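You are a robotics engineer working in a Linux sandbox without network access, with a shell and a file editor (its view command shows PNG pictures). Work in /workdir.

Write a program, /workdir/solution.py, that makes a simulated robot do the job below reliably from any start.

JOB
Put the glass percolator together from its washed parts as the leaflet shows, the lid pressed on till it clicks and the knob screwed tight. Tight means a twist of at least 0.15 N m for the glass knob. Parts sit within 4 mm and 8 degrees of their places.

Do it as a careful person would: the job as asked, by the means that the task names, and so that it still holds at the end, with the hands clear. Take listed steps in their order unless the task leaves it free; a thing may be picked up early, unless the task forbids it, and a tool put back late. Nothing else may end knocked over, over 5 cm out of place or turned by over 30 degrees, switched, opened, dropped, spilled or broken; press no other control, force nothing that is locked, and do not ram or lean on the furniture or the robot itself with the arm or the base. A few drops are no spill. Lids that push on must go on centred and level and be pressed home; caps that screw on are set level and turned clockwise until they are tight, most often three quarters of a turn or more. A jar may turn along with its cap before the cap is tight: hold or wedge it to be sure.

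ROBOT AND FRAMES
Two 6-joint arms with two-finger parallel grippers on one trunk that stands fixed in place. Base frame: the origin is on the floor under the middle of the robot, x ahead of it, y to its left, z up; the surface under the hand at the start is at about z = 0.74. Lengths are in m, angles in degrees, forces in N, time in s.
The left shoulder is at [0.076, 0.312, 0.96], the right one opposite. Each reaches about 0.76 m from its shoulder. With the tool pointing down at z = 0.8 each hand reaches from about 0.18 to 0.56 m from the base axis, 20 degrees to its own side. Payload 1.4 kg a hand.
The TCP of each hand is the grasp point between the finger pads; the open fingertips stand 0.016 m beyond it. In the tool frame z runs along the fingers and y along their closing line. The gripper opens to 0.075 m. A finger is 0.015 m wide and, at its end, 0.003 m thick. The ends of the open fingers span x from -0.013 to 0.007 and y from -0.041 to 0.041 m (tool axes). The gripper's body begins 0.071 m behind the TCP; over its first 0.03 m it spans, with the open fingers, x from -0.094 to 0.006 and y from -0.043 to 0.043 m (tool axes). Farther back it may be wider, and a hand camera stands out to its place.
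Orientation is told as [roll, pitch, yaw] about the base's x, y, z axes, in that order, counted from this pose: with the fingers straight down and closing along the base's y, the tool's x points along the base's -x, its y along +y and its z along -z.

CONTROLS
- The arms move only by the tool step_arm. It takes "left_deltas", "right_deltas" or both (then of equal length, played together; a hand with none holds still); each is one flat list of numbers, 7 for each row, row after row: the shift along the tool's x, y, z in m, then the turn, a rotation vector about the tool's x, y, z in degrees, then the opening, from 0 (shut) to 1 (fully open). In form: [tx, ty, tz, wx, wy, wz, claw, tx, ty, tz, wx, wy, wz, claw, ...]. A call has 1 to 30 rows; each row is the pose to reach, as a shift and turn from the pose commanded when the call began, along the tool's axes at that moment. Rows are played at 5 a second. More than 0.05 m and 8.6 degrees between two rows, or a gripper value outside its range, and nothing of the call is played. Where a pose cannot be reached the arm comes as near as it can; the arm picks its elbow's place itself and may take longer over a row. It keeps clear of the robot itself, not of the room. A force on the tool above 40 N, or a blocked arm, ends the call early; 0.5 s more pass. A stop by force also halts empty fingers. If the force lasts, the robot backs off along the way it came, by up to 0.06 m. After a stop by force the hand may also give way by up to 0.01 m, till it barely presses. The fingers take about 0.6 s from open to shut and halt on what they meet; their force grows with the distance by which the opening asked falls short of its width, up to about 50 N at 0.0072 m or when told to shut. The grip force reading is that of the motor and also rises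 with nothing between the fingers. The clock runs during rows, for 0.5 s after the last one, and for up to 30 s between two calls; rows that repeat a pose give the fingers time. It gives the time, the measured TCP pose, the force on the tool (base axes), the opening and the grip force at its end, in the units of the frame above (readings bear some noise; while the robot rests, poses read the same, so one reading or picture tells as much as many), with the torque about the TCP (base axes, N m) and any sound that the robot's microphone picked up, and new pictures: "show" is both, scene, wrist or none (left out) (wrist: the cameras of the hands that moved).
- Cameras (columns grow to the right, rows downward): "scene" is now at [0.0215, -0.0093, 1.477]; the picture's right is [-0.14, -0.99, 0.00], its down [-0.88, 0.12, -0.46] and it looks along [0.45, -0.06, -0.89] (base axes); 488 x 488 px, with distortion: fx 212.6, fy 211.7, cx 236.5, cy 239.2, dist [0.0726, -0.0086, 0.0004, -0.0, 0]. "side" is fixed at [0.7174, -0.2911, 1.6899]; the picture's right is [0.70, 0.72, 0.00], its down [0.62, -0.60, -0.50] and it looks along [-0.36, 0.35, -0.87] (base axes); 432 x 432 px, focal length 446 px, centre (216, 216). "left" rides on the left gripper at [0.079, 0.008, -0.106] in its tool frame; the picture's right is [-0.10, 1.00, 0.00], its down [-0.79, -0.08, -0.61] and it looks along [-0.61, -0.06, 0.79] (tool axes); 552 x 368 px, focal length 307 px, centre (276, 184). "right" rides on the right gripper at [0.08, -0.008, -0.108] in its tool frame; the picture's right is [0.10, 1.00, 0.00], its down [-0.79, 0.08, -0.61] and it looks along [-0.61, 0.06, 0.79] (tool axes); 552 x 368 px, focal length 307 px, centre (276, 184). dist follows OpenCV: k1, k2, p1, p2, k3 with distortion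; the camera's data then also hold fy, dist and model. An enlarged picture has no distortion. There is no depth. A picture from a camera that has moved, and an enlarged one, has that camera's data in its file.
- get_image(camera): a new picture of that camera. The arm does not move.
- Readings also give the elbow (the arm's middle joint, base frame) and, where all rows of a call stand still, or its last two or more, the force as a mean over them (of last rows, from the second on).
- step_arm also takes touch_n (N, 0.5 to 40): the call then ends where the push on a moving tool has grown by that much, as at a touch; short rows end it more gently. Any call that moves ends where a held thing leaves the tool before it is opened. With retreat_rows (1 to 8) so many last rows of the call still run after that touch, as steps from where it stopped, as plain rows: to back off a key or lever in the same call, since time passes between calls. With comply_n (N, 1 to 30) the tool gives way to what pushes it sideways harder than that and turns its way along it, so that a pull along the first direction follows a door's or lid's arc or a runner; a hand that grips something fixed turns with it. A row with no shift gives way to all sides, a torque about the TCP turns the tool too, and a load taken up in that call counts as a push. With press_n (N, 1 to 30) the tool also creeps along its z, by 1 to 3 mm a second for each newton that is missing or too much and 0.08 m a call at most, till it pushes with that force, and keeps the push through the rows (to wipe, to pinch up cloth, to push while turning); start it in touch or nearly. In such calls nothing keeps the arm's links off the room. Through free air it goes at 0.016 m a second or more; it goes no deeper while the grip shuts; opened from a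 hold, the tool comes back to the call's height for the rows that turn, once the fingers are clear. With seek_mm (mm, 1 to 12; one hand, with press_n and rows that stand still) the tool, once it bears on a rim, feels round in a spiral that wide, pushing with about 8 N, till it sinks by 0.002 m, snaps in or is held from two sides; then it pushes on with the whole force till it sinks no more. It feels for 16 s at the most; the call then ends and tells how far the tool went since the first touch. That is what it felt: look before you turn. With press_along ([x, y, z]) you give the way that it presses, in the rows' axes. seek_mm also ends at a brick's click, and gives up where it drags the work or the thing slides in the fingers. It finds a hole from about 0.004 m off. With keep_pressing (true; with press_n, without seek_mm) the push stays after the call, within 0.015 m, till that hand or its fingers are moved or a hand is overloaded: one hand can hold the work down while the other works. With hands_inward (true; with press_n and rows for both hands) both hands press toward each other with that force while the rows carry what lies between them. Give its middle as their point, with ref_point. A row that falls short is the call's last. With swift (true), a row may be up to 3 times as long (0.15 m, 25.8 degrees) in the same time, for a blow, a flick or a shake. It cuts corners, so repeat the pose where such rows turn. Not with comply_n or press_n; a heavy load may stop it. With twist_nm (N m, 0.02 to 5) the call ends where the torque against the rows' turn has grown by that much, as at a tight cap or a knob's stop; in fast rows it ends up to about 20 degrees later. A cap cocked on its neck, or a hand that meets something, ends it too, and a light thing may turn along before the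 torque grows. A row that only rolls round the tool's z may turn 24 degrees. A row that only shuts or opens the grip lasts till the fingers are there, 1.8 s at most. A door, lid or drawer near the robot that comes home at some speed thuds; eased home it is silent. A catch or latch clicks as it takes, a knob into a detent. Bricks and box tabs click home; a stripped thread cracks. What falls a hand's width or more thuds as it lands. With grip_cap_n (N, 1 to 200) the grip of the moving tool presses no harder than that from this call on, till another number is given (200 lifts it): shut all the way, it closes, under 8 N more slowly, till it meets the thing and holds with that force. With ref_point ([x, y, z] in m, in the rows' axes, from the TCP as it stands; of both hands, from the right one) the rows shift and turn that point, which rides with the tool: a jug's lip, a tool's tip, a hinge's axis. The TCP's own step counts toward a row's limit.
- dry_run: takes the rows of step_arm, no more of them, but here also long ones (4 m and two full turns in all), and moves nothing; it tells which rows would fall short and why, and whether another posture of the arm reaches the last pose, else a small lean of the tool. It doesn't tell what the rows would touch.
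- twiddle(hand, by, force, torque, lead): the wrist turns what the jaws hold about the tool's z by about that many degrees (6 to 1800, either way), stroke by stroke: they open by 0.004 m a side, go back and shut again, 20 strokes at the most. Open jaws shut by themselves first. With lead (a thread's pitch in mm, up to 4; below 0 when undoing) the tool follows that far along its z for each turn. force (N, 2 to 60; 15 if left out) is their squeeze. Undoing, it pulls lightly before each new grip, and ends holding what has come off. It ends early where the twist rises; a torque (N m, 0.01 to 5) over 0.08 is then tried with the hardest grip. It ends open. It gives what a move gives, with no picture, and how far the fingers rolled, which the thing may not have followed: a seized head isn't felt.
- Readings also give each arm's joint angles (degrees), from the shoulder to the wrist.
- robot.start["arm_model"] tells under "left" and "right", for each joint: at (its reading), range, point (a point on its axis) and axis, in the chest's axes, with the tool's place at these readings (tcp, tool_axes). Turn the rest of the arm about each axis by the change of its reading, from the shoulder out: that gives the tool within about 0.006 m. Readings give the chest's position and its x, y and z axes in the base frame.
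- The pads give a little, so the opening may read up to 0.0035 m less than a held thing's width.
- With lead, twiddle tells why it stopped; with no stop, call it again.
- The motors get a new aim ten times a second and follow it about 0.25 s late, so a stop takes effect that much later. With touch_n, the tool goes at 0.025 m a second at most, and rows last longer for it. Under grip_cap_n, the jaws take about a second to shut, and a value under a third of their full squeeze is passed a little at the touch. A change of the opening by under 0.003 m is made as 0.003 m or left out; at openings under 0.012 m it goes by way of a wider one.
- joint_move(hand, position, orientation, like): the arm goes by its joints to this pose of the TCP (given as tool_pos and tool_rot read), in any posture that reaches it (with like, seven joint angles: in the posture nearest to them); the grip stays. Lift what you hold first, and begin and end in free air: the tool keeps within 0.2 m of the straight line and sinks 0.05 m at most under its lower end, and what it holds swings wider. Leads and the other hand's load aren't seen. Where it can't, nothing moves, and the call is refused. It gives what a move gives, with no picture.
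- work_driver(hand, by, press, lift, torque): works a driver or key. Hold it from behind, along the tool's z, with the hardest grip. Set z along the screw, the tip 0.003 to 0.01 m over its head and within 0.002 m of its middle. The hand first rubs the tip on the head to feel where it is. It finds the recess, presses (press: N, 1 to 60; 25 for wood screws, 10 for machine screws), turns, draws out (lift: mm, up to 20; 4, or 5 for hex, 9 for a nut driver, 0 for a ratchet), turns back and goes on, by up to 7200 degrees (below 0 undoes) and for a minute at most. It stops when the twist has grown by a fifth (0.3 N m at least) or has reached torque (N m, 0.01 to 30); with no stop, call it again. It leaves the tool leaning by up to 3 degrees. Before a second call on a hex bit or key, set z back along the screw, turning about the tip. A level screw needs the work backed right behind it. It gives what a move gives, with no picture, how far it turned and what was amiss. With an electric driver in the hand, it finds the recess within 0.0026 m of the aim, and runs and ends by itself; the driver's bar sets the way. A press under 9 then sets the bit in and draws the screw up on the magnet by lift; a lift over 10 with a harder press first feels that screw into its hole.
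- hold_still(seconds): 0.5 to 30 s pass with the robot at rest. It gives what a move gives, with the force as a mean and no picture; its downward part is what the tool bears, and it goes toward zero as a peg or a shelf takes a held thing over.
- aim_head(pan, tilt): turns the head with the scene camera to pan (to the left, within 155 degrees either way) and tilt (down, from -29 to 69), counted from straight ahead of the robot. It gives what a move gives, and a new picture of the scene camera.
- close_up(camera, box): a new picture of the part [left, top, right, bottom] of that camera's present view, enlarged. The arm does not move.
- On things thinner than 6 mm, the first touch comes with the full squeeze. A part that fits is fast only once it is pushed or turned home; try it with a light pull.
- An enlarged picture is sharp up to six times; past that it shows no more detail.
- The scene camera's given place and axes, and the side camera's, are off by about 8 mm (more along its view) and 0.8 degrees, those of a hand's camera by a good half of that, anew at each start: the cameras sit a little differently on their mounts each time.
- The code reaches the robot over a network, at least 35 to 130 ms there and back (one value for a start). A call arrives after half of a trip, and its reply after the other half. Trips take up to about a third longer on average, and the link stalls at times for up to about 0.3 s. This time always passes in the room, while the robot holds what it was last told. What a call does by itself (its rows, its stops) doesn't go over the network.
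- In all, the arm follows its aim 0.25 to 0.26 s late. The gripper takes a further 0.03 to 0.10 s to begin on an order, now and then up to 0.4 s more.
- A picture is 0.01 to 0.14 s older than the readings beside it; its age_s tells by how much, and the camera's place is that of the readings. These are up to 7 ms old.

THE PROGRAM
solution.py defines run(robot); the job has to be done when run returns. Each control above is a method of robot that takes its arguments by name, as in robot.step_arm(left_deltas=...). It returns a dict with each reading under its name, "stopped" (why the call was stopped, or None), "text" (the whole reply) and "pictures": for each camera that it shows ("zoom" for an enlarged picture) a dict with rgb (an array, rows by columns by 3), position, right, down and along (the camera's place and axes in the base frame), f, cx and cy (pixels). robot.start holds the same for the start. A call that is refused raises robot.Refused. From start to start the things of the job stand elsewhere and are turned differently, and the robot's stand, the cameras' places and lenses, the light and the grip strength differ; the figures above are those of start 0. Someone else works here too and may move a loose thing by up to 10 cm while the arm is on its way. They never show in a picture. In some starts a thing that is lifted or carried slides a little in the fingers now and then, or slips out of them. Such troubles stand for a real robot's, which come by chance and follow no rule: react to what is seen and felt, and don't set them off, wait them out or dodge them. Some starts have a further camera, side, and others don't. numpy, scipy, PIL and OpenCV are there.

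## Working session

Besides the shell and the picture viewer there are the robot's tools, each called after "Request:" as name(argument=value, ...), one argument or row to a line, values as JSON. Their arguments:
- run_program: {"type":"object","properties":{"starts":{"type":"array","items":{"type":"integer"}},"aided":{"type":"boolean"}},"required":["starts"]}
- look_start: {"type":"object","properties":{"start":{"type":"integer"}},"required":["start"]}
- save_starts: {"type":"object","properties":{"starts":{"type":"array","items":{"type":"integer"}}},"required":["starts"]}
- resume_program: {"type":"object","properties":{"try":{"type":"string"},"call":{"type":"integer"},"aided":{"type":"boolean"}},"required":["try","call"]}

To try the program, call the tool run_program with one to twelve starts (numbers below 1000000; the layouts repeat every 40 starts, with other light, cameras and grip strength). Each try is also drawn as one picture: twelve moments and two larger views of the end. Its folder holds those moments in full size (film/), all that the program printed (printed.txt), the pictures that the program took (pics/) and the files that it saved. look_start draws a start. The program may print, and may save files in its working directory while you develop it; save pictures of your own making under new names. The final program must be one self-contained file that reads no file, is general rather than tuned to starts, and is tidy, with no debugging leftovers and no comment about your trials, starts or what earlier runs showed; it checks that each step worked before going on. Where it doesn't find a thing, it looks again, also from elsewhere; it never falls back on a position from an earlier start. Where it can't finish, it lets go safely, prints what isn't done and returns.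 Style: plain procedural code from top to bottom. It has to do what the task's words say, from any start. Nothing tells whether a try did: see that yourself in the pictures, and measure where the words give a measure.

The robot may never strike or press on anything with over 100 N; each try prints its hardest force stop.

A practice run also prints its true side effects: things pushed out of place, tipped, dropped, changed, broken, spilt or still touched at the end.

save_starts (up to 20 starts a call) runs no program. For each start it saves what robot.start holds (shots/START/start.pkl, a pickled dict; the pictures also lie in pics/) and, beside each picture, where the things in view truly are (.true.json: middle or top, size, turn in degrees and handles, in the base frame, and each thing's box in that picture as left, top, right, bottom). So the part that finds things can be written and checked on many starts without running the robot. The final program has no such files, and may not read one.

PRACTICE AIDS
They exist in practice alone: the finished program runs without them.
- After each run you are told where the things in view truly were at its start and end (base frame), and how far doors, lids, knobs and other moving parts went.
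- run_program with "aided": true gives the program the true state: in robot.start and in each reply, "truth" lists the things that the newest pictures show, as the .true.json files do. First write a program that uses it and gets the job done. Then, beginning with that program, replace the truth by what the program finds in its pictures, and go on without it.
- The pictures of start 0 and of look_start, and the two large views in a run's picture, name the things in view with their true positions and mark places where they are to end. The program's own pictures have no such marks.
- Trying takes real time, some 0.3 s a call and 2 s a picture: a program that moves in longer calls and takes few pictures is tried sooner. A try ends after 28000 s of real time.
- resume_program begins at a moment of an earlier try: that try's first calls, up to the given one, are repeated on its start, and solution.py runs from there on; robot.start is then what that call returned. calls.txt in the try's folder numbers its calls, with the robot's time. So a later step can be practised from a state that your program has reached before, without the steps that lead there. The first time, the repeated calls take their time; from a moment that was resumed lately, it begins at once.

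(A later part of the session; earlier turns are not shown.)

```bash
cd /workdir; cat src/j_route.py src/k_main.py
```

```text
# ---------------------------------------------------------------- which hand takes a part where

PLACE_PITCHES = np.array([-10.0, -16, -22, -28, -34, -40])
PITCHES = np.r_[-46, PLACE_PITCHES[::-1], 0, 10, 20, 28, 36]


def slant_cost(pitch):
    return np.abs(pitch + 22) / 14 + np.maximum(-34 - pitch, 0) / 8


def retry_cost(world, arm, yaws, pitches):
    """The cost of coming at a part in a way that has failed before."""
    return sum(1.5 * np.exp(-((yaws - yaw) / 20) ** 2 - ((pitches - pitch) / 20) ** 2)
               for hand, yaw, pitch in world["failed"] if hand == arm["hand"])


def grip_costs(world, arm, name, at, pitches, yaws=None, stands=True):
    """For a part at each of these points: the hand's yaw at each pitch (the best, unless it is given), and its cost."""
    yaws = heading(at - arm["base"])[:, None] + YAWS if yaws is None else yaws[:, None]
    goals = grip_pose(name, at[:, None, None], yaws[:, None], pitches[:, None])
    cost = postures(world, arm, goals, stand_off(name, at)[:, None, None], wide_gap(name, stands), (name,))[1]
    if name == RING and world["board"] is not None:
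        x, y, _ = np.moveaxis(np.abs(carry(np.linalg.inv(world["board"]), carry(goals, PAD[None])[..., 0, :])), -1, 0)
        cost += 6 * np.maximum(1 - (np.hypot(x - BLOCKS, np.maximum(y - 0.028, 0)) / RING_WALL) ** 2, 0) ** 2
    cost += retry_cost(world, arm, yaws[:, None], pitches[:, None])
    return np.take_along_axis(yaws, cost.argmin(2), 1), cost.min(2)


def room_on_table(world, name, spots):
    """How far each of these points on the table is from everything but the part itself."""
    stand = posts(world, (name,))
    room = (np.linalg.norm(spots[:, None, :2] - stand[:, :2], axis=2) - stand[:, 2]).min(1)
    if world["board"] is not None:
        room = np.minimum(room, box_distance(carry(np.linalg.inv(world["board"]), spots), *BOARD))
    for pose, low, high in world["boxes"]:
        room = np.minimum(room, box_distance(carry(np.linalg.inv(pose), spots), low, high) - 0.03)
    return room


def place_costs(world, name):
    costs = {hand: np.array([best_place(world, arm, name, pitch)[1] + slant_cost(pitch) for pitch in PLACE_PITCHES])
             for hand, arm in world["arms"].items()}
    if min(cost.min() for cost in costs.values()) == np.inf:
        raise Trouble("no hand reaches the pot")
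    return costs


def rate_spots(world, name, near):
    """The free places on the table, and for each the cost of taking the part there and on from there into the pot."""
    spots = world["spots"][room_on_table(world, name, world["spots"]) > SIZE[name][0] + 0.03]
    places = place_costs(world, name)
    onward = np.full(len(spots), np.inf)
    for hand, arm in world["arms"].items():
        best = np.argsort(places[hand] + 0.01 * slant_cost(PLACE_PITCHES))[:2] if places[hand].min() < np.inf else [2]
        cost = grip_costs(world, arm, name, spots, PLACE_PITCHES[best])[1]
        onward = np.minimum(onward, (cost + np.minimum(places[hand][best], 12)).min(1))
    if onward.min(initial=np.inf) == np.inf:
        raise Trouble("there is no room to set the %s down" % name)
    return spots[onward < np.inf], (onward + 1.5 * np.linalg.norm(spots - near, axis=1))[onward < np.inf]


def best_spot(world, arm, name, pitch, spots, onward):
    """The cost of setting the part down at the best of these places,
    and that place with the hand's yaw and pitch there."""
    yaws, cost = (x[:, 0] for x in grip_costs(world, arm, name, spots, np.array([pitch])))
    k = (cost + onward).argmin()
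    return cost[k] + onward[k], (spots[k], yaws[k], pitch)


def moves_standing(world, name):
    """The ways to take a standing part: into the pot or, where that is awkward, first to a better place."""
    at, places = world["parts"][name][:3, 3], place_costs(world, name)
    takes = [(arm, *(x[0] for x in grip_costs(world, arm, name, at[None], PITCHES))) for arm in world["arms"].values()]
    moves = [(cost[PITCHES == pitch][0] + onward, arm, yaws[PITCHES == pitch][0], pitch, None)
             for arm, yaws, cost in takes for pitch, onward in zip(PLACE_PITCHES, places[arm["hand"]])]
    if min(move[0] for move in moves) > 2.5:
        spots, onward = rate_spots(world, name, at)
        for arm, yaws, cost in takes:
            # Once the ring lies on the bare table, only the very fingertips get hold of it.
            cost = cost + slant_cost(PITCHES) + (2.5 if name == RING else 1)
            for k in np.argsort(cost)[:min(2, np.isfinite(cost).sum())]:
                value, goal = best_spot(world, arm, name, PITCHES[k], spots, onward)
                moves.append((cost[k] + value, arm, yaws[k], PITCHES[k], goal))
    return moves


def tipped_grips(world, name, poses):
    """The ways to grip a tipped part at each of these poses. Gives for each way the arm, its yaws and their costs
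    at each pitch, the pitches at which the part is then to be set down, and the cost of its being still askew there."""
    at, tops = np.array([foot(name, pose) for pose in poses]), heading(poses[:, :3, 2])
    tilt = angle_between(poses[0, :3, 2], UP)
    flat = tilt > 170
    for arm in world["arms"].values():
        for way in (1,) if flat else (1, -1):
            yaws, cost = grip_costs(world, arm, name, at, PITCHES, None if flat else tops + 90 - 90 * way, False)
            for sign in (1, -1) if flat or name in (SPRING, COLLAR) else (way,):
                wanted = PITCHES - sign * (tilt - 90 * flat)
                pitches = np.clip(wanted, PITCHES[0], PITCHES[-1])
                askew = np.abs(wanted - pitches) / TIPPED[name][3]
                yield arm, yaws, cost, pitches, np.where(askew < 1, 4 * askew, np.inf)


def moves_tipped(world, name):
    """The ways to take a part that has tipped over: to turn it up, or first to lay it so that this can be done."""
    pose, moves = world["parts"][name], []
    spots, onward = rate_spots(world, name, foot(name, pose))
    takes = list(tipped_grips(world, name, pose[None]))
    for arm, (yaws,), (cost,), pitches, askew in takes:
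        for k in np.argsort(cost + askew)[:min(2, np.isfinite(cost + askew).sum())]:
            value, goal = best_spot(world, arm, name, pitches[k], spots, onward)
            moves.append((cost[k] + askew[k] + value, arm, yaws[k], PITCHES[k], goal))
    if min((move[0] for move in moves), default=np.inf) < 12:
        return moves
    spots, turns = np.repeat(spots[::len(spots) // 20 + 1], 12, 0), np.arange(0, 360, 30)
    turns = np.resize(turns, len(spots))
    top, tilt = heading(pose[:3, 2]), angle_between(pose[:3, 2], UP)
    laid = np.array([resting(name, spot, top + by, tilt) for spot, by in zip(spots, turns)])
    onward = 8 + np.min([(cost + askew).min(1) for _, _, cost, _, askew in tipped_grips(world, name, laid)], 0)
    at = np.array([foot(name, each) for each in laid])
    for arm, (yaws,), (cost,), _, _ in takes:
        for k in np.argsort(cost + slant_cost(PITCHES))[:min(1, np.isfinite(cost).sum())]:
            value = onward + grip_costs(world, arm, name, at, PITCHES[[k]], yaws[k] + turns, False)[1][:, 0]
            j = value.argmin()
            moves.append((cost[k] + value[j], arm, yaws[k], PITCHES[k], (spots[j], yaws[k] + turns[j], PITCHES[k])))
    return moves


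def summit(name, pose):
    """The point on top of the part, above its heart."""
    return np.r_[carry(pose, heart(name))[:2], pose[2, 3] - lowest(name, -pose[:3, :3])]


def on_edge(name, pose):
    return name == RING and not standing(pose)


def drag_plan(world, name):
    """The best way to slide the part toward the middle of the table: the arm, the tool's turn, the point of the
    shut fingertips that bears on the part, and the shift."""
    pose, plans = world["parts"][name], []
    top = summit(name, pose)
    shifts = np.vstack([length * level(np.arange(0, 360, 15)) for length in (0.04, 0.06, 0.085)])
    ways = top * [1, 1, 0] + UP * TABLE + np.linspace(0, shifts, 8)
    room = room_on_table(world, name, ways.reshape(-1, 3)).reshape(8, -1)
    gain = np.hypot(*(top - [0.4, 0, 0])[:2]) - np.hypot(*(top + shifts - [0.4, 0, 0]).T[:2])
    worth = 80 * gain - crowding(room[2:].min(0) - min(SIZE[name][0], room[0, 0]))
    worth += 12 * (unit(shifts) @ pose[:3, 2]) ** 2 * on_edge(name, pose)
    shifts, worth = shifts[np.argsort(-worth)[:6]], np.sort(worth)[::-1][:6]
    corners = np.vstack(both_fingers(FINGER_BODIES[0][4:], 0)) / 1000
    for arm in world["arms"].values():
        bearing = heading(top - arm["base"])
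        for lean in (-35, -20, 0, 30, 40, 46, 52, 58):
            rots = turn(level(bearing - 90) * np.radians(lean)) @ attitude(bearing + YAWS, 0)
            weights = np.exp(-rots[:, 2] @ corners.T / 0.001)
            tips = weights @ corners / weights.sum(1, keepdims=True)
            goals = frame(rots, top - (rots @ tips[..., None])[..., 0])
            ends = shifted(goals, np.vstack([0 * UP, shifts])[:, None])
            cost = postures(world, arm, ends, 0.04 * UP, 0.0, (name,))[1]
            rails = carry(goals, np.array(RAILS) / 1000)[..., 2].min(1) - TABLE
            cost = cost[0] + cost[1:] + crowding(rails) - worth[:, None] + retry_cost(world, arm, bearing + YAWS, -lean)
            k, j = np.unravel_index(cost.argmin(), cost.shape)
            plans.append((cost[k, j], arm, rots[j], tips[j], shifts[k], (arm["hand"], bearing + YAWS[j], -lean)))
    best = min(plans, key=lambda x: x[0])
    if best[0] == np.inf or worth[0] < 0:
        if name in world["rough"]:
            world["not at"].append((name, pose[:3, 3]))
        raise Trouble("no hand can take the %s where it is" % name)
    world["failed"].append(best[5])
    note("route", name, drag=best[0], left=best[1]["hand"] == "left", how=np.array(best[5][1:]), shift=best[4])
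    return best[1:5]


def slide_along(arm, rot, tip, top, shift):
    """Slide a part with the fingertips pressed lightly on its top. Gives how far it went."""
    settle(arm, tip, top + 0.005 * UP, 0.002, 0.004)
    reach(arm, frame(rot, top - 0.003 * UP - rot @ tip), pace=0.3, free=False)
    press(arm, tip, 4)
    start = tool_pose(arm)
    shove(arm, shifted(start, np.linspace(0 * UP, shift, 16)[1:]), tip, 5)
    press(arm, tip, 0)
    return (carry(tool_pose(arm), tip) - carry(start, tip)) * [1, 1, 0]


def topple(arm, rot, tip, top, way):
    """Push over a ring that stands on its edge, with the fingertips against its top. Gives how far its middle went."""
    for ahead, height in ((-0.016, 0.008), (-0.016, -0.009), (0.02, -0.009)):
        reach(arm, frame(rot, top + ahead * way + height * UP - rot @ tip), pace=0.3, free=ahead < 0)
    return way * SIZE[RING][0]


def drag(world, name):
    """Bring a part that no hand can take to where one can, with the shut fingertips."""
    arm, rot, tip, shift = drag_plan(world, name)
    before = world["parts"][name]
    park(world, arm["other"])
    above = frame(rot, summit(name, before) + 0.04 * UP - rot @ tip)
    points = carry(before, MODELS[name]["at"][::9])
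    travel(world, arm, vantage(world, arm, [above], points, unsure(arm, before[:3, 3]) / 2, 0.002), 0.002)
    pose = sight(world, arm, name)
    if on_edge(name, pose) != on_edge(name, before):
        return
    for height in (0.02, 0.008):
        reach(arm, frame(rot, summit(name, pose) + height * UP - rot @ tip), pace=0.5)
        pose = sight_again(arm, name, pose)
    top = summit(name, pose)
    if on_edge(name, pose):
        way = unit(pose[:3, 2] * [1, 1, 0]) * np.sign(pose[:3, 2] @ shift)
        world["parts"][name] = upright(np.r_[(top + topple(arm, rot, tip, top, way))[:2], TABLE])
    else:
        world["parts"][name] = shifted(pose, slide_along(arm, rot, tip, top, shift))
    note("dragged", name)
    world["rough"].add(name)
    rise(arm, 0.04, pace=0.5)


def route(world, name):
    """The next move for a part on the table: the arm, its yaw and pitch to take it with, and where it goes.
    That is None for the pot; else it is a point on the table, with the hand's yaw and pitch there.
    Gives None where no hand can take the part."""
    if on_edge(name, world["parts"][name]):
        return None
    tipped = name in TIPPED and not standing(world["parts"][name])
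    moves = moves_tipped(world, name) if tipped else moves_standing(world, name)
    best = min(moves, key=lambda x: x[0], default=[np.inf])
    if best[0] == np.inf:
        return None
    note("route", name, cost=best[0], left=best[1]["hand"] == "left", yaw=best[2], pitch=best[3], goal=np.r_[best[4][0], best[4][1:]] if best[4] else 0)
    return best[1:]


# ---------------------------------------------------------------- the job

MOST_TROUBLES = 12


def back_off(world):
    """Bring both hands up clear of the work, and note it if a part has left the fingers."""
    for arm in world["arms"].values():
        if arm["adrift"]:
            take_up_aim(arm)
            world["margin"] += 0.003
        if not arm["held"] and arm["gap"] < arm["opening"] - 0.002:
            set_gap(arm, arm["opening"] + 0.01)
        centres, radii = body_balls(arm, joints(arm), arm["opening"], load(arm))
        by = TABLE + 0.18 - (centres[:, 2] - radii).min()
        if by > 0:
            goal = shifted(tool_pose(arm), stand_off(None, tool_pose(arm)[:3, 3]) * [1, 1, 0])
            rises = inverse(arm, shifted(goal, np.outer(np.linspace(0, by, 9)[1:], UP)), joints(arm), 1.0)[0]
            glide(arm, rises, pace=0.5)
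        if arm["adrift"]:
            take_up_aim(arm)
            arm["adrift"] = False
        if arm["held"] and arm["opening"] < SHUT:
            let_go(arm, 0.03)


def search_areas(world):
    """The patches of the table to search, each with an arm and poses for it to look from. First come the places that
    the head camera cannot see: behind the pot, and along the robot's own body."""
    for arm in world["arms"].values() if POT in world["parts"] else ():
        middle = pot_axis(world) * [1.26, 1.26, 1]
        out = heading(middle - arm["base"])
        goals = [frame(turn(level(out - 90) * np.radians(lean)) @ attitude(out + yaw, 0),
                       middle + 0.22 * UP - lean / 220 * level(out) - 0.04 * level(out + yaw))
                 for lean in (0, 20, 35) for yaw in (0, 40, -40, 80, -80)]
        yield arm, goals, middle + 0.04 * level(np.array([180, 120, 240, 60, 300, 0]) + out)
    for x in (0.155, 0.38):
        for y in (0.16, 0.44, -0.16, -0.44):
            goals = [frame(attitude(0, pitch), [x + ahead, y, 0.94]) for pitch in (15, 0) for ahead in (0.07, 0.1)]
            corners = np.array([[x + dx, y + dy, TABLE] for dy in (-0.15, 0, 0.15) for dx in (0, 0.13)])
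            yield world["arms"]["left" if y > 0 else "right"], goals, corners


def hand_views(world):
    """Look at the table with the hands, patch by patch."""
    table = world["table"].copy()
    edge, last = np.rint((VIEW_HIGH[0] - np.array([0.26, 0.152])) * VIEW_SCALE).astype(int)
    table[edge:last] = table[edge]
    for arm, goals, corners in search_areas(world):
        gap = None if arm["held"] else 0.01
        try:
            view = vantage(world, arm, goals, corners, 0, gap or arm["opening"])
        except Trouble:
            continue
        park(world, arm["other"])
        travel(world, arm, view, gap)
        tiles = [snap(arm, points, 0.03) for points in (corners[:4], corners[2:], corners + [0.13, 0, 0])]
        yield from_above(tiles, table)


def fell_into_place(world, name):
    """Look whether a part that has left the fingers above the pot has ended up where it belongs."""
    costs = place_costs(world, name)
    arm = world["arms"][min(costs, key=lambda hand: costs[hand].min())]
    park(world, arm["other"])
    come_to_pot(world, arm, [frame(attitude(*viewpoint(world, arm, name)), pot_axis(world, 0.21))], 0.05)
    world["stack"][name] = upright(UP * PLACE[name][2])
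    if in_place(world, arm, name):
        world["parts"].pop(name, None)
        return True
    del world["stack"][name]
    if name in world["parts"]:
        world["over pot"] = None
    return False


def search(world, name):
    """Find a part that the head camera does not show: it may be hidden."""
    poses = []
    for pic in hand_views(world):
        if POT in world["parts"]:
            pic["table"] &= cv2.dilate(covered(pic, POT, world["parts"][POT]), disc(0.015)) == 0
        found, taken = find_parts(world, pic, loose_parts(world))
        pose = found[name] if name in found else guess_pose(world, pic, taken, name)
        if name in found or pose is not None and not standing(pose):
            poses = [pose]
            break
        poses += [] if pose is None else [pose]
    if not poses:
        world["not at"] = []
        raise Trouble("the %s is nowhere to be seen" % name)
    world["parts"][name] = poses[0]
    world["rough"].add(name)


def set_aside(world, arm):
    """Set the held part down on the table, where it will be easy to take again."""
    name, pitch = arm["held"], np.clip(held_pitch(arm), PITCHES[0], PITCHES[-1])
    put_down(world, arm, *best_spot(world, arm, name, pitch, *rate_spots(world, name, tool_pose(arm)[:3, 3]))[1])


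def advance(world, name, anew):
    """Make the next move with this part: into the pot, or first to a better place on the table.
    With anew, a part that is still in the hand is set down to be gripped afresh."""
    for arm in world["arms"].values():
        if arm["held"]:
            pitch = held_pitch(arm)
            askew = abs(arm["grasp"][1, 2]) > 0.25 or not -45 < pitch < -5
            awkward = anew or askew or best_place(world, arm, name, pitch)[1] > 6
            return set_aside(world, arm) if awkward else place(world, arm, name)
    lost = name not in world["parts"] or name in world["rough"]
    if lost and name == world["over pot"] != LID and fell_into_place(world, name):
        return
    if name not in world["parts"]:
        return search(world, name)
    move = route(world, name)
    if move is None:
        return drag(world, name)
    arm, yaw, pitch, goal = move
    park(world, arm["other"])
    if not pick(world, arm, name, yaw, pitch):
        return
    if goal:
        return put_down(world, arm, *goal)
    return set_aside(world, arm) if arm["slipped"] else place(world, arm, name)


def recover(world):
    """Back off and look at everything again. A part that has slipped is first set down, before it falls."""
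    back_off(world)
    for arm in world["arms"].values():
        slipped, arm["slipped"] = arm["slipped"], False
        if slipped and arm["held"]:
            set_aside(world, arm)
    survey(world)
    world["stale"] = False


def finish_step(world, name):
    """Go on with one part till it is in its place. After any trouble, begin with a fresh look."""
    troubles = 0
    for _ in range(3 * MOST_TROUBLES):
        try:
            if world["stale"]:
                recover(world)
            if POT not in world["parts"]:
                search(world, POT)
            if name not in world["stack"]:
                advance(world, name, troubles % 2 == 0)
            if name in world["stack"]:
                return screw_knob(world) if name == KNOB else None
        except (Trouble, ValueError, world["robot"].Refused) as trouble:
            print("%s: %s" % (name, trouble))
            troubles, world["stale"] = troubles + 1, True
            if name == RING:
                # The ring counts only once it has been seen to lie flat.
                world["stack"].pop(RING, None)
            if troubles == MOST_TROUBLES:
                break
    raise Trouble("the %s could not be fitted" % name)


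def clear_hands(world):
    """Set down what is still held, and fold both arms away."""
    for _ in range(3):
        try:
            back_off(world)
            for arm in world["arms"].values():
                if arm["held"]:
                    set_aside(world, arm)
            for arm in world["arms"].values():
                park(world, arm)
            return
        except (Trouble, ValueError, world["robot"].Refused) as trouble:
            print("while clearing the hands: %s" % trouble)


def new_world(robot):
    """All that is known of the work. parts holds the poses of the pot and the loose parts, and stack those of the
    fitted parts in the pot's frame; rough names the parts whose place is only guessed."""
    arms = {hand: new_arm(robot, hand) for hand in HANDS}
    for hand, other in zip(HANDS, HANDS[::-1]):
        arms[hand]["other"] = arms[other]
    for arm in arms.values():
        ready_arm(arm)
    return {"robot": robot, "arms": arms, "parts": {}, "stack": {}, "rough": set(), "boxes": [], "board": None,
            "spots": np.zeros((0, 3)), "not at": [], "failed": [], "handled": None, "over pot": None,
            "margin": 0.016, "stale": True}


def run(robot):
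    world, to_do = new_world(robot), list(ORDER)
    try:
        for arm in world["arms"].values():
            find_mount(arm)
        while to_do:
            finish_step(world, to_do[0])
            print("fitted: the %s" % to_do.pop(0))
    except Trouble as trouble:
        print("giving up: %s" % trouble)
    clear_hands(world)
    print("not done: " + ", ".join(to_do) if to_do else "The percolator is put together.")
```

```bash
cd /workdir; cat src/f_survey.py
```

```text
# ---------------------------------------------------------------- finding the parts with the head camera

VIEW_LOW, VIEW_HIGH, VIEW_SCALE = np.array([0.10, -0.76]), np.array([0.92, 0.76]), 1300


def head_tile(robot, shot, corners):
    """An enlarged picture from the head camera that takes in these points."""
    x = project({"camera": camera_of(shot), "f": 1, "centre": 0}, corners)[0]
    k1, k2, _, _, k3 = shot.get("dist", np.zeros(5))
    r2 = (x ** 2).sum(1, keepdims=True)
    uv = x * shot["f"] * (1 + k1 * r2 + k2 * r2 ** 2 + k3 * r2 ** 3) + [shot["cx"], shot["cy"]]
    size = np.array(shot["rgb"].shape[1::-1])
    half = size * np.clip((np.ptp(uv, axis=0) / size).max() + 0.01, 0.17, 0.99) / 2
    middle = np.clip((uv.min(0) + uv.max(0)) / 2, half, size - half)
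    return prepare(robot.close_up(camera="scene", box=np.r_[middle - half, middle + half].tolist())["pictures"]["zoom"])


def head_tiles(robot):
    """Enlarged pictures of the whole table."""
    shot = robot.aim_head(pan=0, tilt=60)["pictures"]["scene"]
    xs, ys = (VIEW_LOW[0], 0.46, VIEW_HIGH[0]), np.linspace(VIEW_LOW[1], VIEW_HIGH[1], 5)
    return [head_tile(robot, shot, np.array([[x, y, TABLE] for x in xs[i:i + 2] for y in ys[j:j + 2]]))
            for i in range(2) for j in range(4)]


def from_above(tiles, table=None):
    """Join pictures that were taken from one place into one that looks straight down on the table.
    The table's extent is found in it unless that is given."""
    eye = tiles[0]["camera"][:3, 3]
    size = tuple(np.rint((VIEW_HIGH - VIEW_LOW) * VIEW_SCALE).astype(int)[::-1].tolist())
    cy, cx = (VIEW_HIGH - eye[:2]) * VIEW_SCALE + 0.5
    rays = np.c_[[0, -1 / VIEW_SCALE, 0], [-1 / VIEW_SCALE, 0, 0], np.r_[VIEW_HIGH, TABLE] - eye]
    rgb, best = np.zeros(size[::-1] + (3,), np.uint8), np.zeros(size[::-1], np.float32)
    for tile in tiles:
        warp = np.c_[tile["f"] * np.eye(3, 2), np.r_[tile["centre"], 1]] @ tile["camera"][:3, :3].T @ rays
        depth = cv2.distanceTransform(np.pad(tile["free"][1:-1, 1:-1], 1).astype(np.uint8), cv2.DIST_C, 3)
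        inside = cv2.warpPerspective(depth, warp, size, flags=cv2.WARP_INVERSE_MAP)
        warped = cv2.warpPerspective(tile["rgb"], warp, size, flags=cv2.WARP_INVERSE_MAP | cv2.INTER_CUBIC)
        rgb[inside > best] = warped[inside > best]
        best = np.maximum(best, inside)
    pic = prepare({"rgb": rgb, "position": eye, "right": [0, -1, 0], "down": [-1, 0, 0], "along": -UP,
                   "f": VIEW_SCALE * (eye[2] - TABLE), "cx": cx, "cy": cy})
    pic["free"] = cv2.erode((best > 0).astype(np.uint8), disc(0.003)) > 0
    slopes = np.hypot(pic["gx"][::3, ::3], pic["gy"][::3, ::3])[pic["free"][::3, ::3]]
    pic["grain"] = float(np.median(slopes.sum(1))) * 0.7
    see_table(pic)
    if table is not None:
        pic["table"] = table & pic["free"]
    return pic


def disc(radius):
    return cv2.getStructuringElement(cv2.MORPH_ELLIPSE, (2 * int(radius * VIEW_SCALE) + 1,) * 2)


def blobs(mask, least):
    """The connected patches of a mask that are larger than so many square metres, the largest first."""
    _, labels, stats, _ = cv2.connectedComponentsWithStats(mask.astype(np.uint8))
    return [labels == k for k in 1 + np.argsort(-stats[1:, 4]) if stats[k, 4] > least * VIEW_SCALE ** 2]


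def pixels(mask):
    return np.argwhere(mask)[:, ::-1].astype(np.int32)


def value_at(image, pic, points):
    uv = np.clip(np.rint(project(pic, points)[0]).astype(int), 0, np.array(image.shape[1::-1]) - 1)
    return image[uv[..., 1], uv[..., 0]]


def see_table(pic):
    """Mark in the picture what has the table's colour, how much warmer in colour the rest is, how full of edges it is,
    and the table's extent."""
    slope = np.hypot(pic["gx"][..., 0], pic["gy"][..., 0])
    pic["busy"] = np.minimum(slope / (0.04 * pic["lab"][..., 0] + 3 * pic["grain"]), 1)
    lab = cv2.GaussianBlur(pic["lab"], (0, 0), 1.0)
    hue = lab[..., 1:] / (lab[..., :1] + 8)
    middle = np.array([[x, y, TABLE] for x in np.linspace(0.2, 0.6, 20) for y in np.linspace(-0.45, 0.45, 20)])
    samples = value_at(hue, pic, middle)[value_at(pic["free"], pic, middle)]
    alike = (np.linalg.norm(samples[:, None] - samples, axis=2) < 0.04) * np.linalg.norm(samples, axis=1)
    own = np.median(samples[alike[alike.sum(1).argmax()] > 0], axis=0)
    pic["warm"] = hue[..., 0] - own[0]
    pic["bare"] = pic["free"] & (np.linalg.norm(hue - own, axis=2) < max(0.45 * np.linalg.norm(own), 0.04))
    bare = cv2.morphologyEx(pic["bare"].astype(np.uint8), cv2.MORPH_OPEN, disc(0.006))
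    patches = blobs(bare, 0.004)
    hull = cv2.convexHull(pixels(patches[0])[::7]) if patches else np.zeros((3, 2), np.int32)
    pic["table"] = cv2.fillConvexPoly(np.zeros_like(bare), hull, 1) > 0


def standing_things(pic):
    """Boxes for the leaflet and other large things at the back, from the line where each meets the table."""
    other = cv2.morphologyEx((pic["table"] & ~pic["bare"]).astype(np.uint8), cv2.MORPH_CLOSE, disc(0.004))
    boxes, eye = [], pic["camera"][:3, 3] * [1, 1, 0]
    border = cv2.erode(pic["table"].astype(np.uint8), disc(0.005), borderValue=0) == 0
    for blob in blobs(cv2.morphologyEx(other, cv2.MORPH_OPEN, disc(0.036)), 0.004):
        points = onto_plane(pic, pixels(blob)[::5], TABLE)
        island = blob.sum() < 0.011 * VIEW_SCALE ** 2 and not (blob & border).any()
        if island or np.hypot(*points[:, :2].T).max() < 0.78:
            continue
        bearing, distance = np.rint(2 * heading(points - eye)), np.hypot(*(points - eye)[:, :2].T)
        front = np.array([points[bearing == b][distance[bearing == b].argmin()] for b in np.unique(bearing)])
        backs = level(heading(front.mean(0)) + np.arange(-50, 50.1, 0.5))
        depth = backs @ front.T
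        votes = (np.abs(depth[..., None] - depth[:, None]) < 0.003).sum(2)
        k, i = np.unravel_index(votes.argmax(), votes.shape)
        along = np.cross(UP, backs[k])
        span = front[np.abs(depth[k] - depth[k, i]) < 0.04] @ along
        lean = turn(along * np.radians(18 if np.ptp(span) > 0.25 else 0))
        pose = frame(lean @ np.c_[backs[k], along, UP], backs[k] * depth[k, i] + UP * TABLE)
        boxes.append((pose, np.array([0, span.min() - 0.015, -0.02]), np.array([0.15, span.max() + 0.015, 0.29])))
        pic["table"] &= cv2.dilate(blob.astype(np.uint8), disc(0.008)) == 0
    return boxes


def find_board(pic):
    """The wooden board's pose, or None. A part of it may be hidden under the robot."""
    wood = cv2.morphologyEx(((pic["warm"] > 0.27) & pic["table"]).astype(np.uint8), cv2.MORPH_OPEN, disc(0.003))
    votes = (wood - 1.0 * pic["bare"])[::3, ::3].astype(np.float32)
    across = np.arange(-42, 43) * 3 / VIEW_SCALE
    offsets = np.dstack(np.broadcast_arrays(-across[:, None], -across, 0))
    best = 0.0015 * (VIEW_SCALE / 3) ** 2, None
    for yaw in np.arange(0, 180, 3.0):
        shape = (np.abs(offsets @ level(yaw)) < 0.087) & (np.abs(offsets @ level(yaw + 90)) < 0.033)
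        match = cv2.filter2D(votes, -1, shape.astype(np.float32), borderType=cv2.BORDER_CONSTANT)
        _, score, _, uv = cv2.minMaxLoc(match)
        if score > best[0]:
            middle = onto_plane(pic, np.array(uv) * 3, TABLE + 0.011) - UP * 0.011
            best = score, frame(turn(UP * np.radians(yaw)), middle)
    return best[1]


def rests_on(world, name, at):
    """The height of what a part at this point stands on: the table, the board, or the board's blocks for the ring."""
    if world["board"] is None or name == POT:
        return TABLE
    x, y, _ = np.abs(carry(np.linalg.inv(world["board"]), at))
    if name == RING and np.hypot(x - BLOCKS, y) < 0.014:
        return TABLE + 0.020
    return TABLE + 0.012 * (x < 0.085 and y < 0.032)


def candidates(world, pic, name):
    """Places in the picture where the upright part's edges fit, each with its score.
    A closed pot is found by its lid."""
    closed = name == POT and LID in world["stack"]
    m, lift, found = MODELS[LID if closed else name], UP * (PLACE[LID][2] if closed else 0.015 * (name == RING)), []
    step = 0.07 if SIZE[name][1] > 0.1 else 0.13
    for x in np.arange(VIEW_LOW[0] + step / 2, VIEW_HIGH[0] - 0.06, step):
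        for y in np.arange(VIEW_LOW[1] + step / 2, VIEW_HIGH[1], step):
            middle = np.array([x, y, TABLE])
            if value_at(pic["table"], pic, middle + step / 2 * level(np.arange(0, 360, 45))).any():
                scale = project(pic, middle + lift + UP * m["at"][:, 2].mean())[1] / pic["f"]
                for score, shift in slide(m, upright(middle + lift), pic, int(step / 2 / scale) + 3, 1.3):
                    found.append((score, middle + pic["camera"][:3, :2] @ shift * scale))
    out = []
    for _, at in sorted(found, key=lambda x: -x[0]):
        inside = value_at(pic["table"], pic, np.array([at, at - level(0) * (SIZE[name][0] + 0.015)])).any()
        if len(out) < 8 and inside and all(np.linalg.norm(at - other) > 0.004 for _, other in out):
            pose, score, _ = fit(m, upright(at + lift), [pic], (0.01, 0.01, 0.008, 0.7, 0.7, 0.01), spans=(4, 3, 2, 2))
            middle = m["at"][:, 2].mean() * UP
            uv, height = project(pic, carry(pose, middle))[0], middle[2] + lift[2] * closed
            ground = rests_on(world, name, onto_plane(pic, uv, TABLE + 0.01 + height))
            out.append((score, onto_plane(pic, uv, ground + height) - UP * height))
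    return out


HANDLE = np.array([[52, 111], [62, 112], [72, 108], [79, 98], [82, 85], [82, 70], [81, 55]]) / 1000
SPOUT = np.array([[-48, 105], [-56, 118], [-64, 132]]) / 1000


def with_handle(pic, at):
    """The pot's pose, with x toward its black handle."""
    yaws = np.arange(0, 360, 3.0)
    points = at + level(yaws)[:, None] * HANDLE[:, :1] + UP * HANDLE[:, 1:]
    light = value_at(cv2.blur(pic["lab"][..., 0], (7, 7)), pic, points).mean(1)
    return frame(turn(UP * np.radians(yaws[light.argmin()])), at)


def covered(pic, name, pose):
    """How much the part covers each pixel of the picture: fully, or a little where it is the pot's glass."""
    mask = np.zeros(pic["free"].shape, np.float32)
    edge = np.rint(outline(MODELS[name], pose, pic)[1]).astype(np.int32)
    height = MODELS[name]["at"][:, 2]
    if name == POT:
        base = project(pic, pose[:3, 3] + 0.046 * level(np.arange(0, 360, 20)))[0].astype(np.int32)
        cv2.fillConvexPoly(mask, cv2.convexHull(np.vstack([edge, base])), 0.25)
        lines = [project(pic, carry(pose, np.insert(path, 1, 0, axis=1)))[0].astype(np.int32)
                 for path in (HANDLE, SPOUT)]
        cv2.polylines(mask, lines, False, 1, 40)
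        cv2.polylines(mask, [cv2.convexHull(edge[height > 0.13])], True, 1, 10)
        return mask
    for piece in (edge[height < 0.02], edge[height > 0.015]) if name == STEM else (edge,):
        cv2.fillConvexPoly(mask, cv2.convexHull(piece), 1)
    return cv2.dilate(mask, disc(0.0016))


def spring_pixels(pic, taken):
    """The spring is too fine to be found by its edges from afar: it is a small, steel-grey spot full of edges."""
    left = (taken < 1) & pic["table"]
    steel = ~pic["bare"] & (pic["warm"] > 0) & (pic["warm"] < 0.32)
    small, large = disc(0.0055), disc(0.0165)
    kernel = np.pad(small / small.sum(), (len(large) - len(small)) // 2) - 0.6 * large / large.sum()
    cues = [np.maximum(cv2.filter2D((left * cue).astype(np.float32), -1, kernel), 0) for cue in (steel, pic["busy"])]
    score = np.sqrt(cues[0] * cues[1]) * (1 - taken) * cv2.erode(pic["table"].astype(np.uint8), disc(0.008))
    v, u = np.nonzero((score >= cv2.dilate(score, disc(0.012))) & (score > 0.4))
    return np.c_[u, v][np.argsort(-score[v, u])]


def ring_pixels(pic, taken):
    """The ring is the only red thing on the table."""
    red = (pic["lab"][..., 2] > 0.2 * pic["lab"][..., 0] + 2) & ~pic["bare"] & pic["table"] & (taken == 0)
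    red = cv2.morphologyEx(red.astype(np.uint8), cv2.MORPH_CLOSE, disc(0.005))
    patches = [pixels(blob) for blob in blobs(red, 0.0001)]
    return [(uv.min(0) + uv.max(0)) / 2 for uv in patches if np.ptp(uv, axis=0).max() < 0.055 * VIEW_SCALE]


def island_pixels(world, pic, taken, name):
    """Patches on the table that nothing known accounts for and that are about as large as the part. Solid ones come
    first; but of a part that mirrors the table, only the outline shows."""
    wood = np.zeros(taken.shape, np.uint8)
    if world["board"] is not None:
        corners = carry(world["board"], box_corners(BOARD) * [1.05, 1.15, 1])
        cv2.fillConvexPoly(wood, cv2.convexHull(project(pic, corners)[0].astype(np.int32)), 1)
    odd = ((pic["busy"] > 0.9) | ~pic["bare"] & (wood == 0)) & (cv2.dilate(taken, disc(0.003)) == 0)
    odd = cv2.morphologyEx(odd.astype(np.uint8), cv2.MORPH_CLOSE, disc(0.002))
    area, found = np.pi * SIZE[name][0] ** 2, []
    for blob in blobs(cv2.morphologyEx(odd, cv2.MORPH_OPEN, disc(0.004)), 0.3 * area):
        if pic["table"][blob].mean() > 0.95 and blob.sum() < 4 * area * VIEW_SCALE ** 2:
            depth = cv2.distanceTransform(blob.astype(np.uint8), cv2.DIST_L2, 3)
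            found.append((abs(np.log(blob.sum() / area / VIEW_SCALE ** 2)), pixels(depth > 0.7 * depth.max()).mean(0)))
    for blob in blobs(odd & (wood == 0) & pic["table"], 0.15 * area):
        hull = cv2.convexHull(pixels(blob))
        size = cv2.contourArea(hull) / area / VIEW_SCALE ** 2
        if 0.5 < size < 4:
            found.append((2 + abs(np.log(size)), cv2.minEnclosingCircle(hull)[0]))
    return [uv for _, uv in sorted(found, key=lambda x: x[0])]


def fallen_stem(pic, spots):
    """The stem's pose, if it is found lying near one of these points."""
    tilt = TIPPED[STEM][0][0]
    for at in spots:
        poses = [resting(STEM, at - 0.04 * level(yaw), yaw, tilt) for yaw in np.arange(0, 360, 4.0)]
        pose, score, _ = locate(MODELS[STEM], poses, pic, 0.06, 0, 12, tilt=3)
        if score > SEEN[STEM] and least_found(MODELS[STEM], pose, pic) > score / 2:
            at = onto_plane(pic, project(pic, carry(pose, heart(STEM)))[0], carry(poses[0], heart(STEM))[2])
            return resting(STEM, np.r_[at[:2], TABLE], heading(pose[:3, 2]), tilt)
    return None


def guess_pose(world, pic, taken, name):
    """The likeliest pose for a part whose edges have not been made out upright, or None."""
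    if name == SPRING:
        uv = spring_pixels(pic, taken)
    elif name == RING:
        uv = ring_pixels(pic, taken)
    else:
        uv = island_pixels(world, pic, taken, name)
    spots = onto_plane(pic, np.reshape(uv, (-1, 2)), TABLE + (0.012 if name == RING else min(SIZE[name][1] / 2, 0.018)))
    spots = [np.r_[at[:2], rests_on(world, name, at)] for at in spots if at[0] < 0.76]
    fallen = fallen_stem(pic, spots[:4]) if name == STEM else None
    return next((upright(at) for at in spots if misses(world, name, at) == 0), None) if fallen is None else fallen


def misses(world, name, at):
    """How often a hand has looked for the part there in vain."""
    return sum(part == name and np.hypot(*(at - spot)[:2]) < 0.02 for part, spot in world["not at"])


# The share of its edges that the head camera has to find for the part to count as seen.
SEEN = {POT: 0.35, STEM: 0.36, COLLAR: 0.52, BASKET: 0.5, FILTER: 0.55, PLATE: 0.5, LID: 0.37, RING: 0.5, KNOB: 0.3}


def find_parts(world, pic, names):
    """Give each of these parts the best place in the picture that no surer part has taken.
    Also gives how much of each pixel is accounted for by them."""
    places = [(score / SEEN[name], name, upright(at)) for name in names if name != SPRING
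              for score, at in candidates(world, pic, name) if misses(world, name, at) < 2]
    found, taken = {}, np.zeros(pic["free"].shape, np.float32)
    for sureness, name, pose in sorted(places, key=lambda x: -x[0] - 10 * (x[1] == POT and x[0] > 1.3)):
        if sureness < 1 or name in found:
            continue
        pose = with_handle(pic, pose[:3, 3]) if name == POT else pose
        own = covered(pic, name, pose)
        apart = all(np.hypot(*(pose - there)[:2, 3]) > max(SIZE[name][0], SIZE[other][0])
                    for other, there in found.items())
        if apart and taken[own > 0].mean() < 0.7:
            found[name], taken = pose, np.maximum(taken, own)
            for part, there in world["stack"].items() if name == POT else ():
                taken = np.maximum(taken, covered(pic, part, pose @ there))
    return found, taken


def loose_parts(world):
    """The pot, and the parts that are neither in it nor in a hand."""
    held = [arm["held"] for arm in world["arms"].values()]
    return [name for name in SIZE if name not in world["stack"] and name not in held]


def map_table(world, pic):
    """Note where everything is. A part whose edges are not made out is thought to be at the likeliest odd spot."""
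    world["boxes"] = standing_things(pic)
    world["board"] = find_board(pic)
    world["parts"], taken = find_parts(world, pic, loose_parts(world))
    world["table"], world["rough"] = pic["table"], set()
    for name in sorted(set(loose_parts(world)) - set(world["parts"]), key=list(SIZE).index):
        pose = guess_pose(world, pic, taken, name)
        if pose is not None:
            world["parts"][name] = pose
            world["rough"].add(name)
            taken = np.maximum(taken, covered(pic, name, pose))
    grid = np.array([[x, y, TABLE] for x in np.arange(0.25, 0.6, 0.03) for y in np.arange(-0.48, 0.5, 0.03)])
    world["spots"] = grid[value_at(cv2.erode(pic["table"].astype(np.uint8), disc(0.05)), pic, grid) > 0]


def survey(world):
    """Fold the arms away and find everything on the table."""
    for arm in world["arms"].values():
        park(world, arm)
    map_table(world, from_above(head_tiles(world["robot"])))
```

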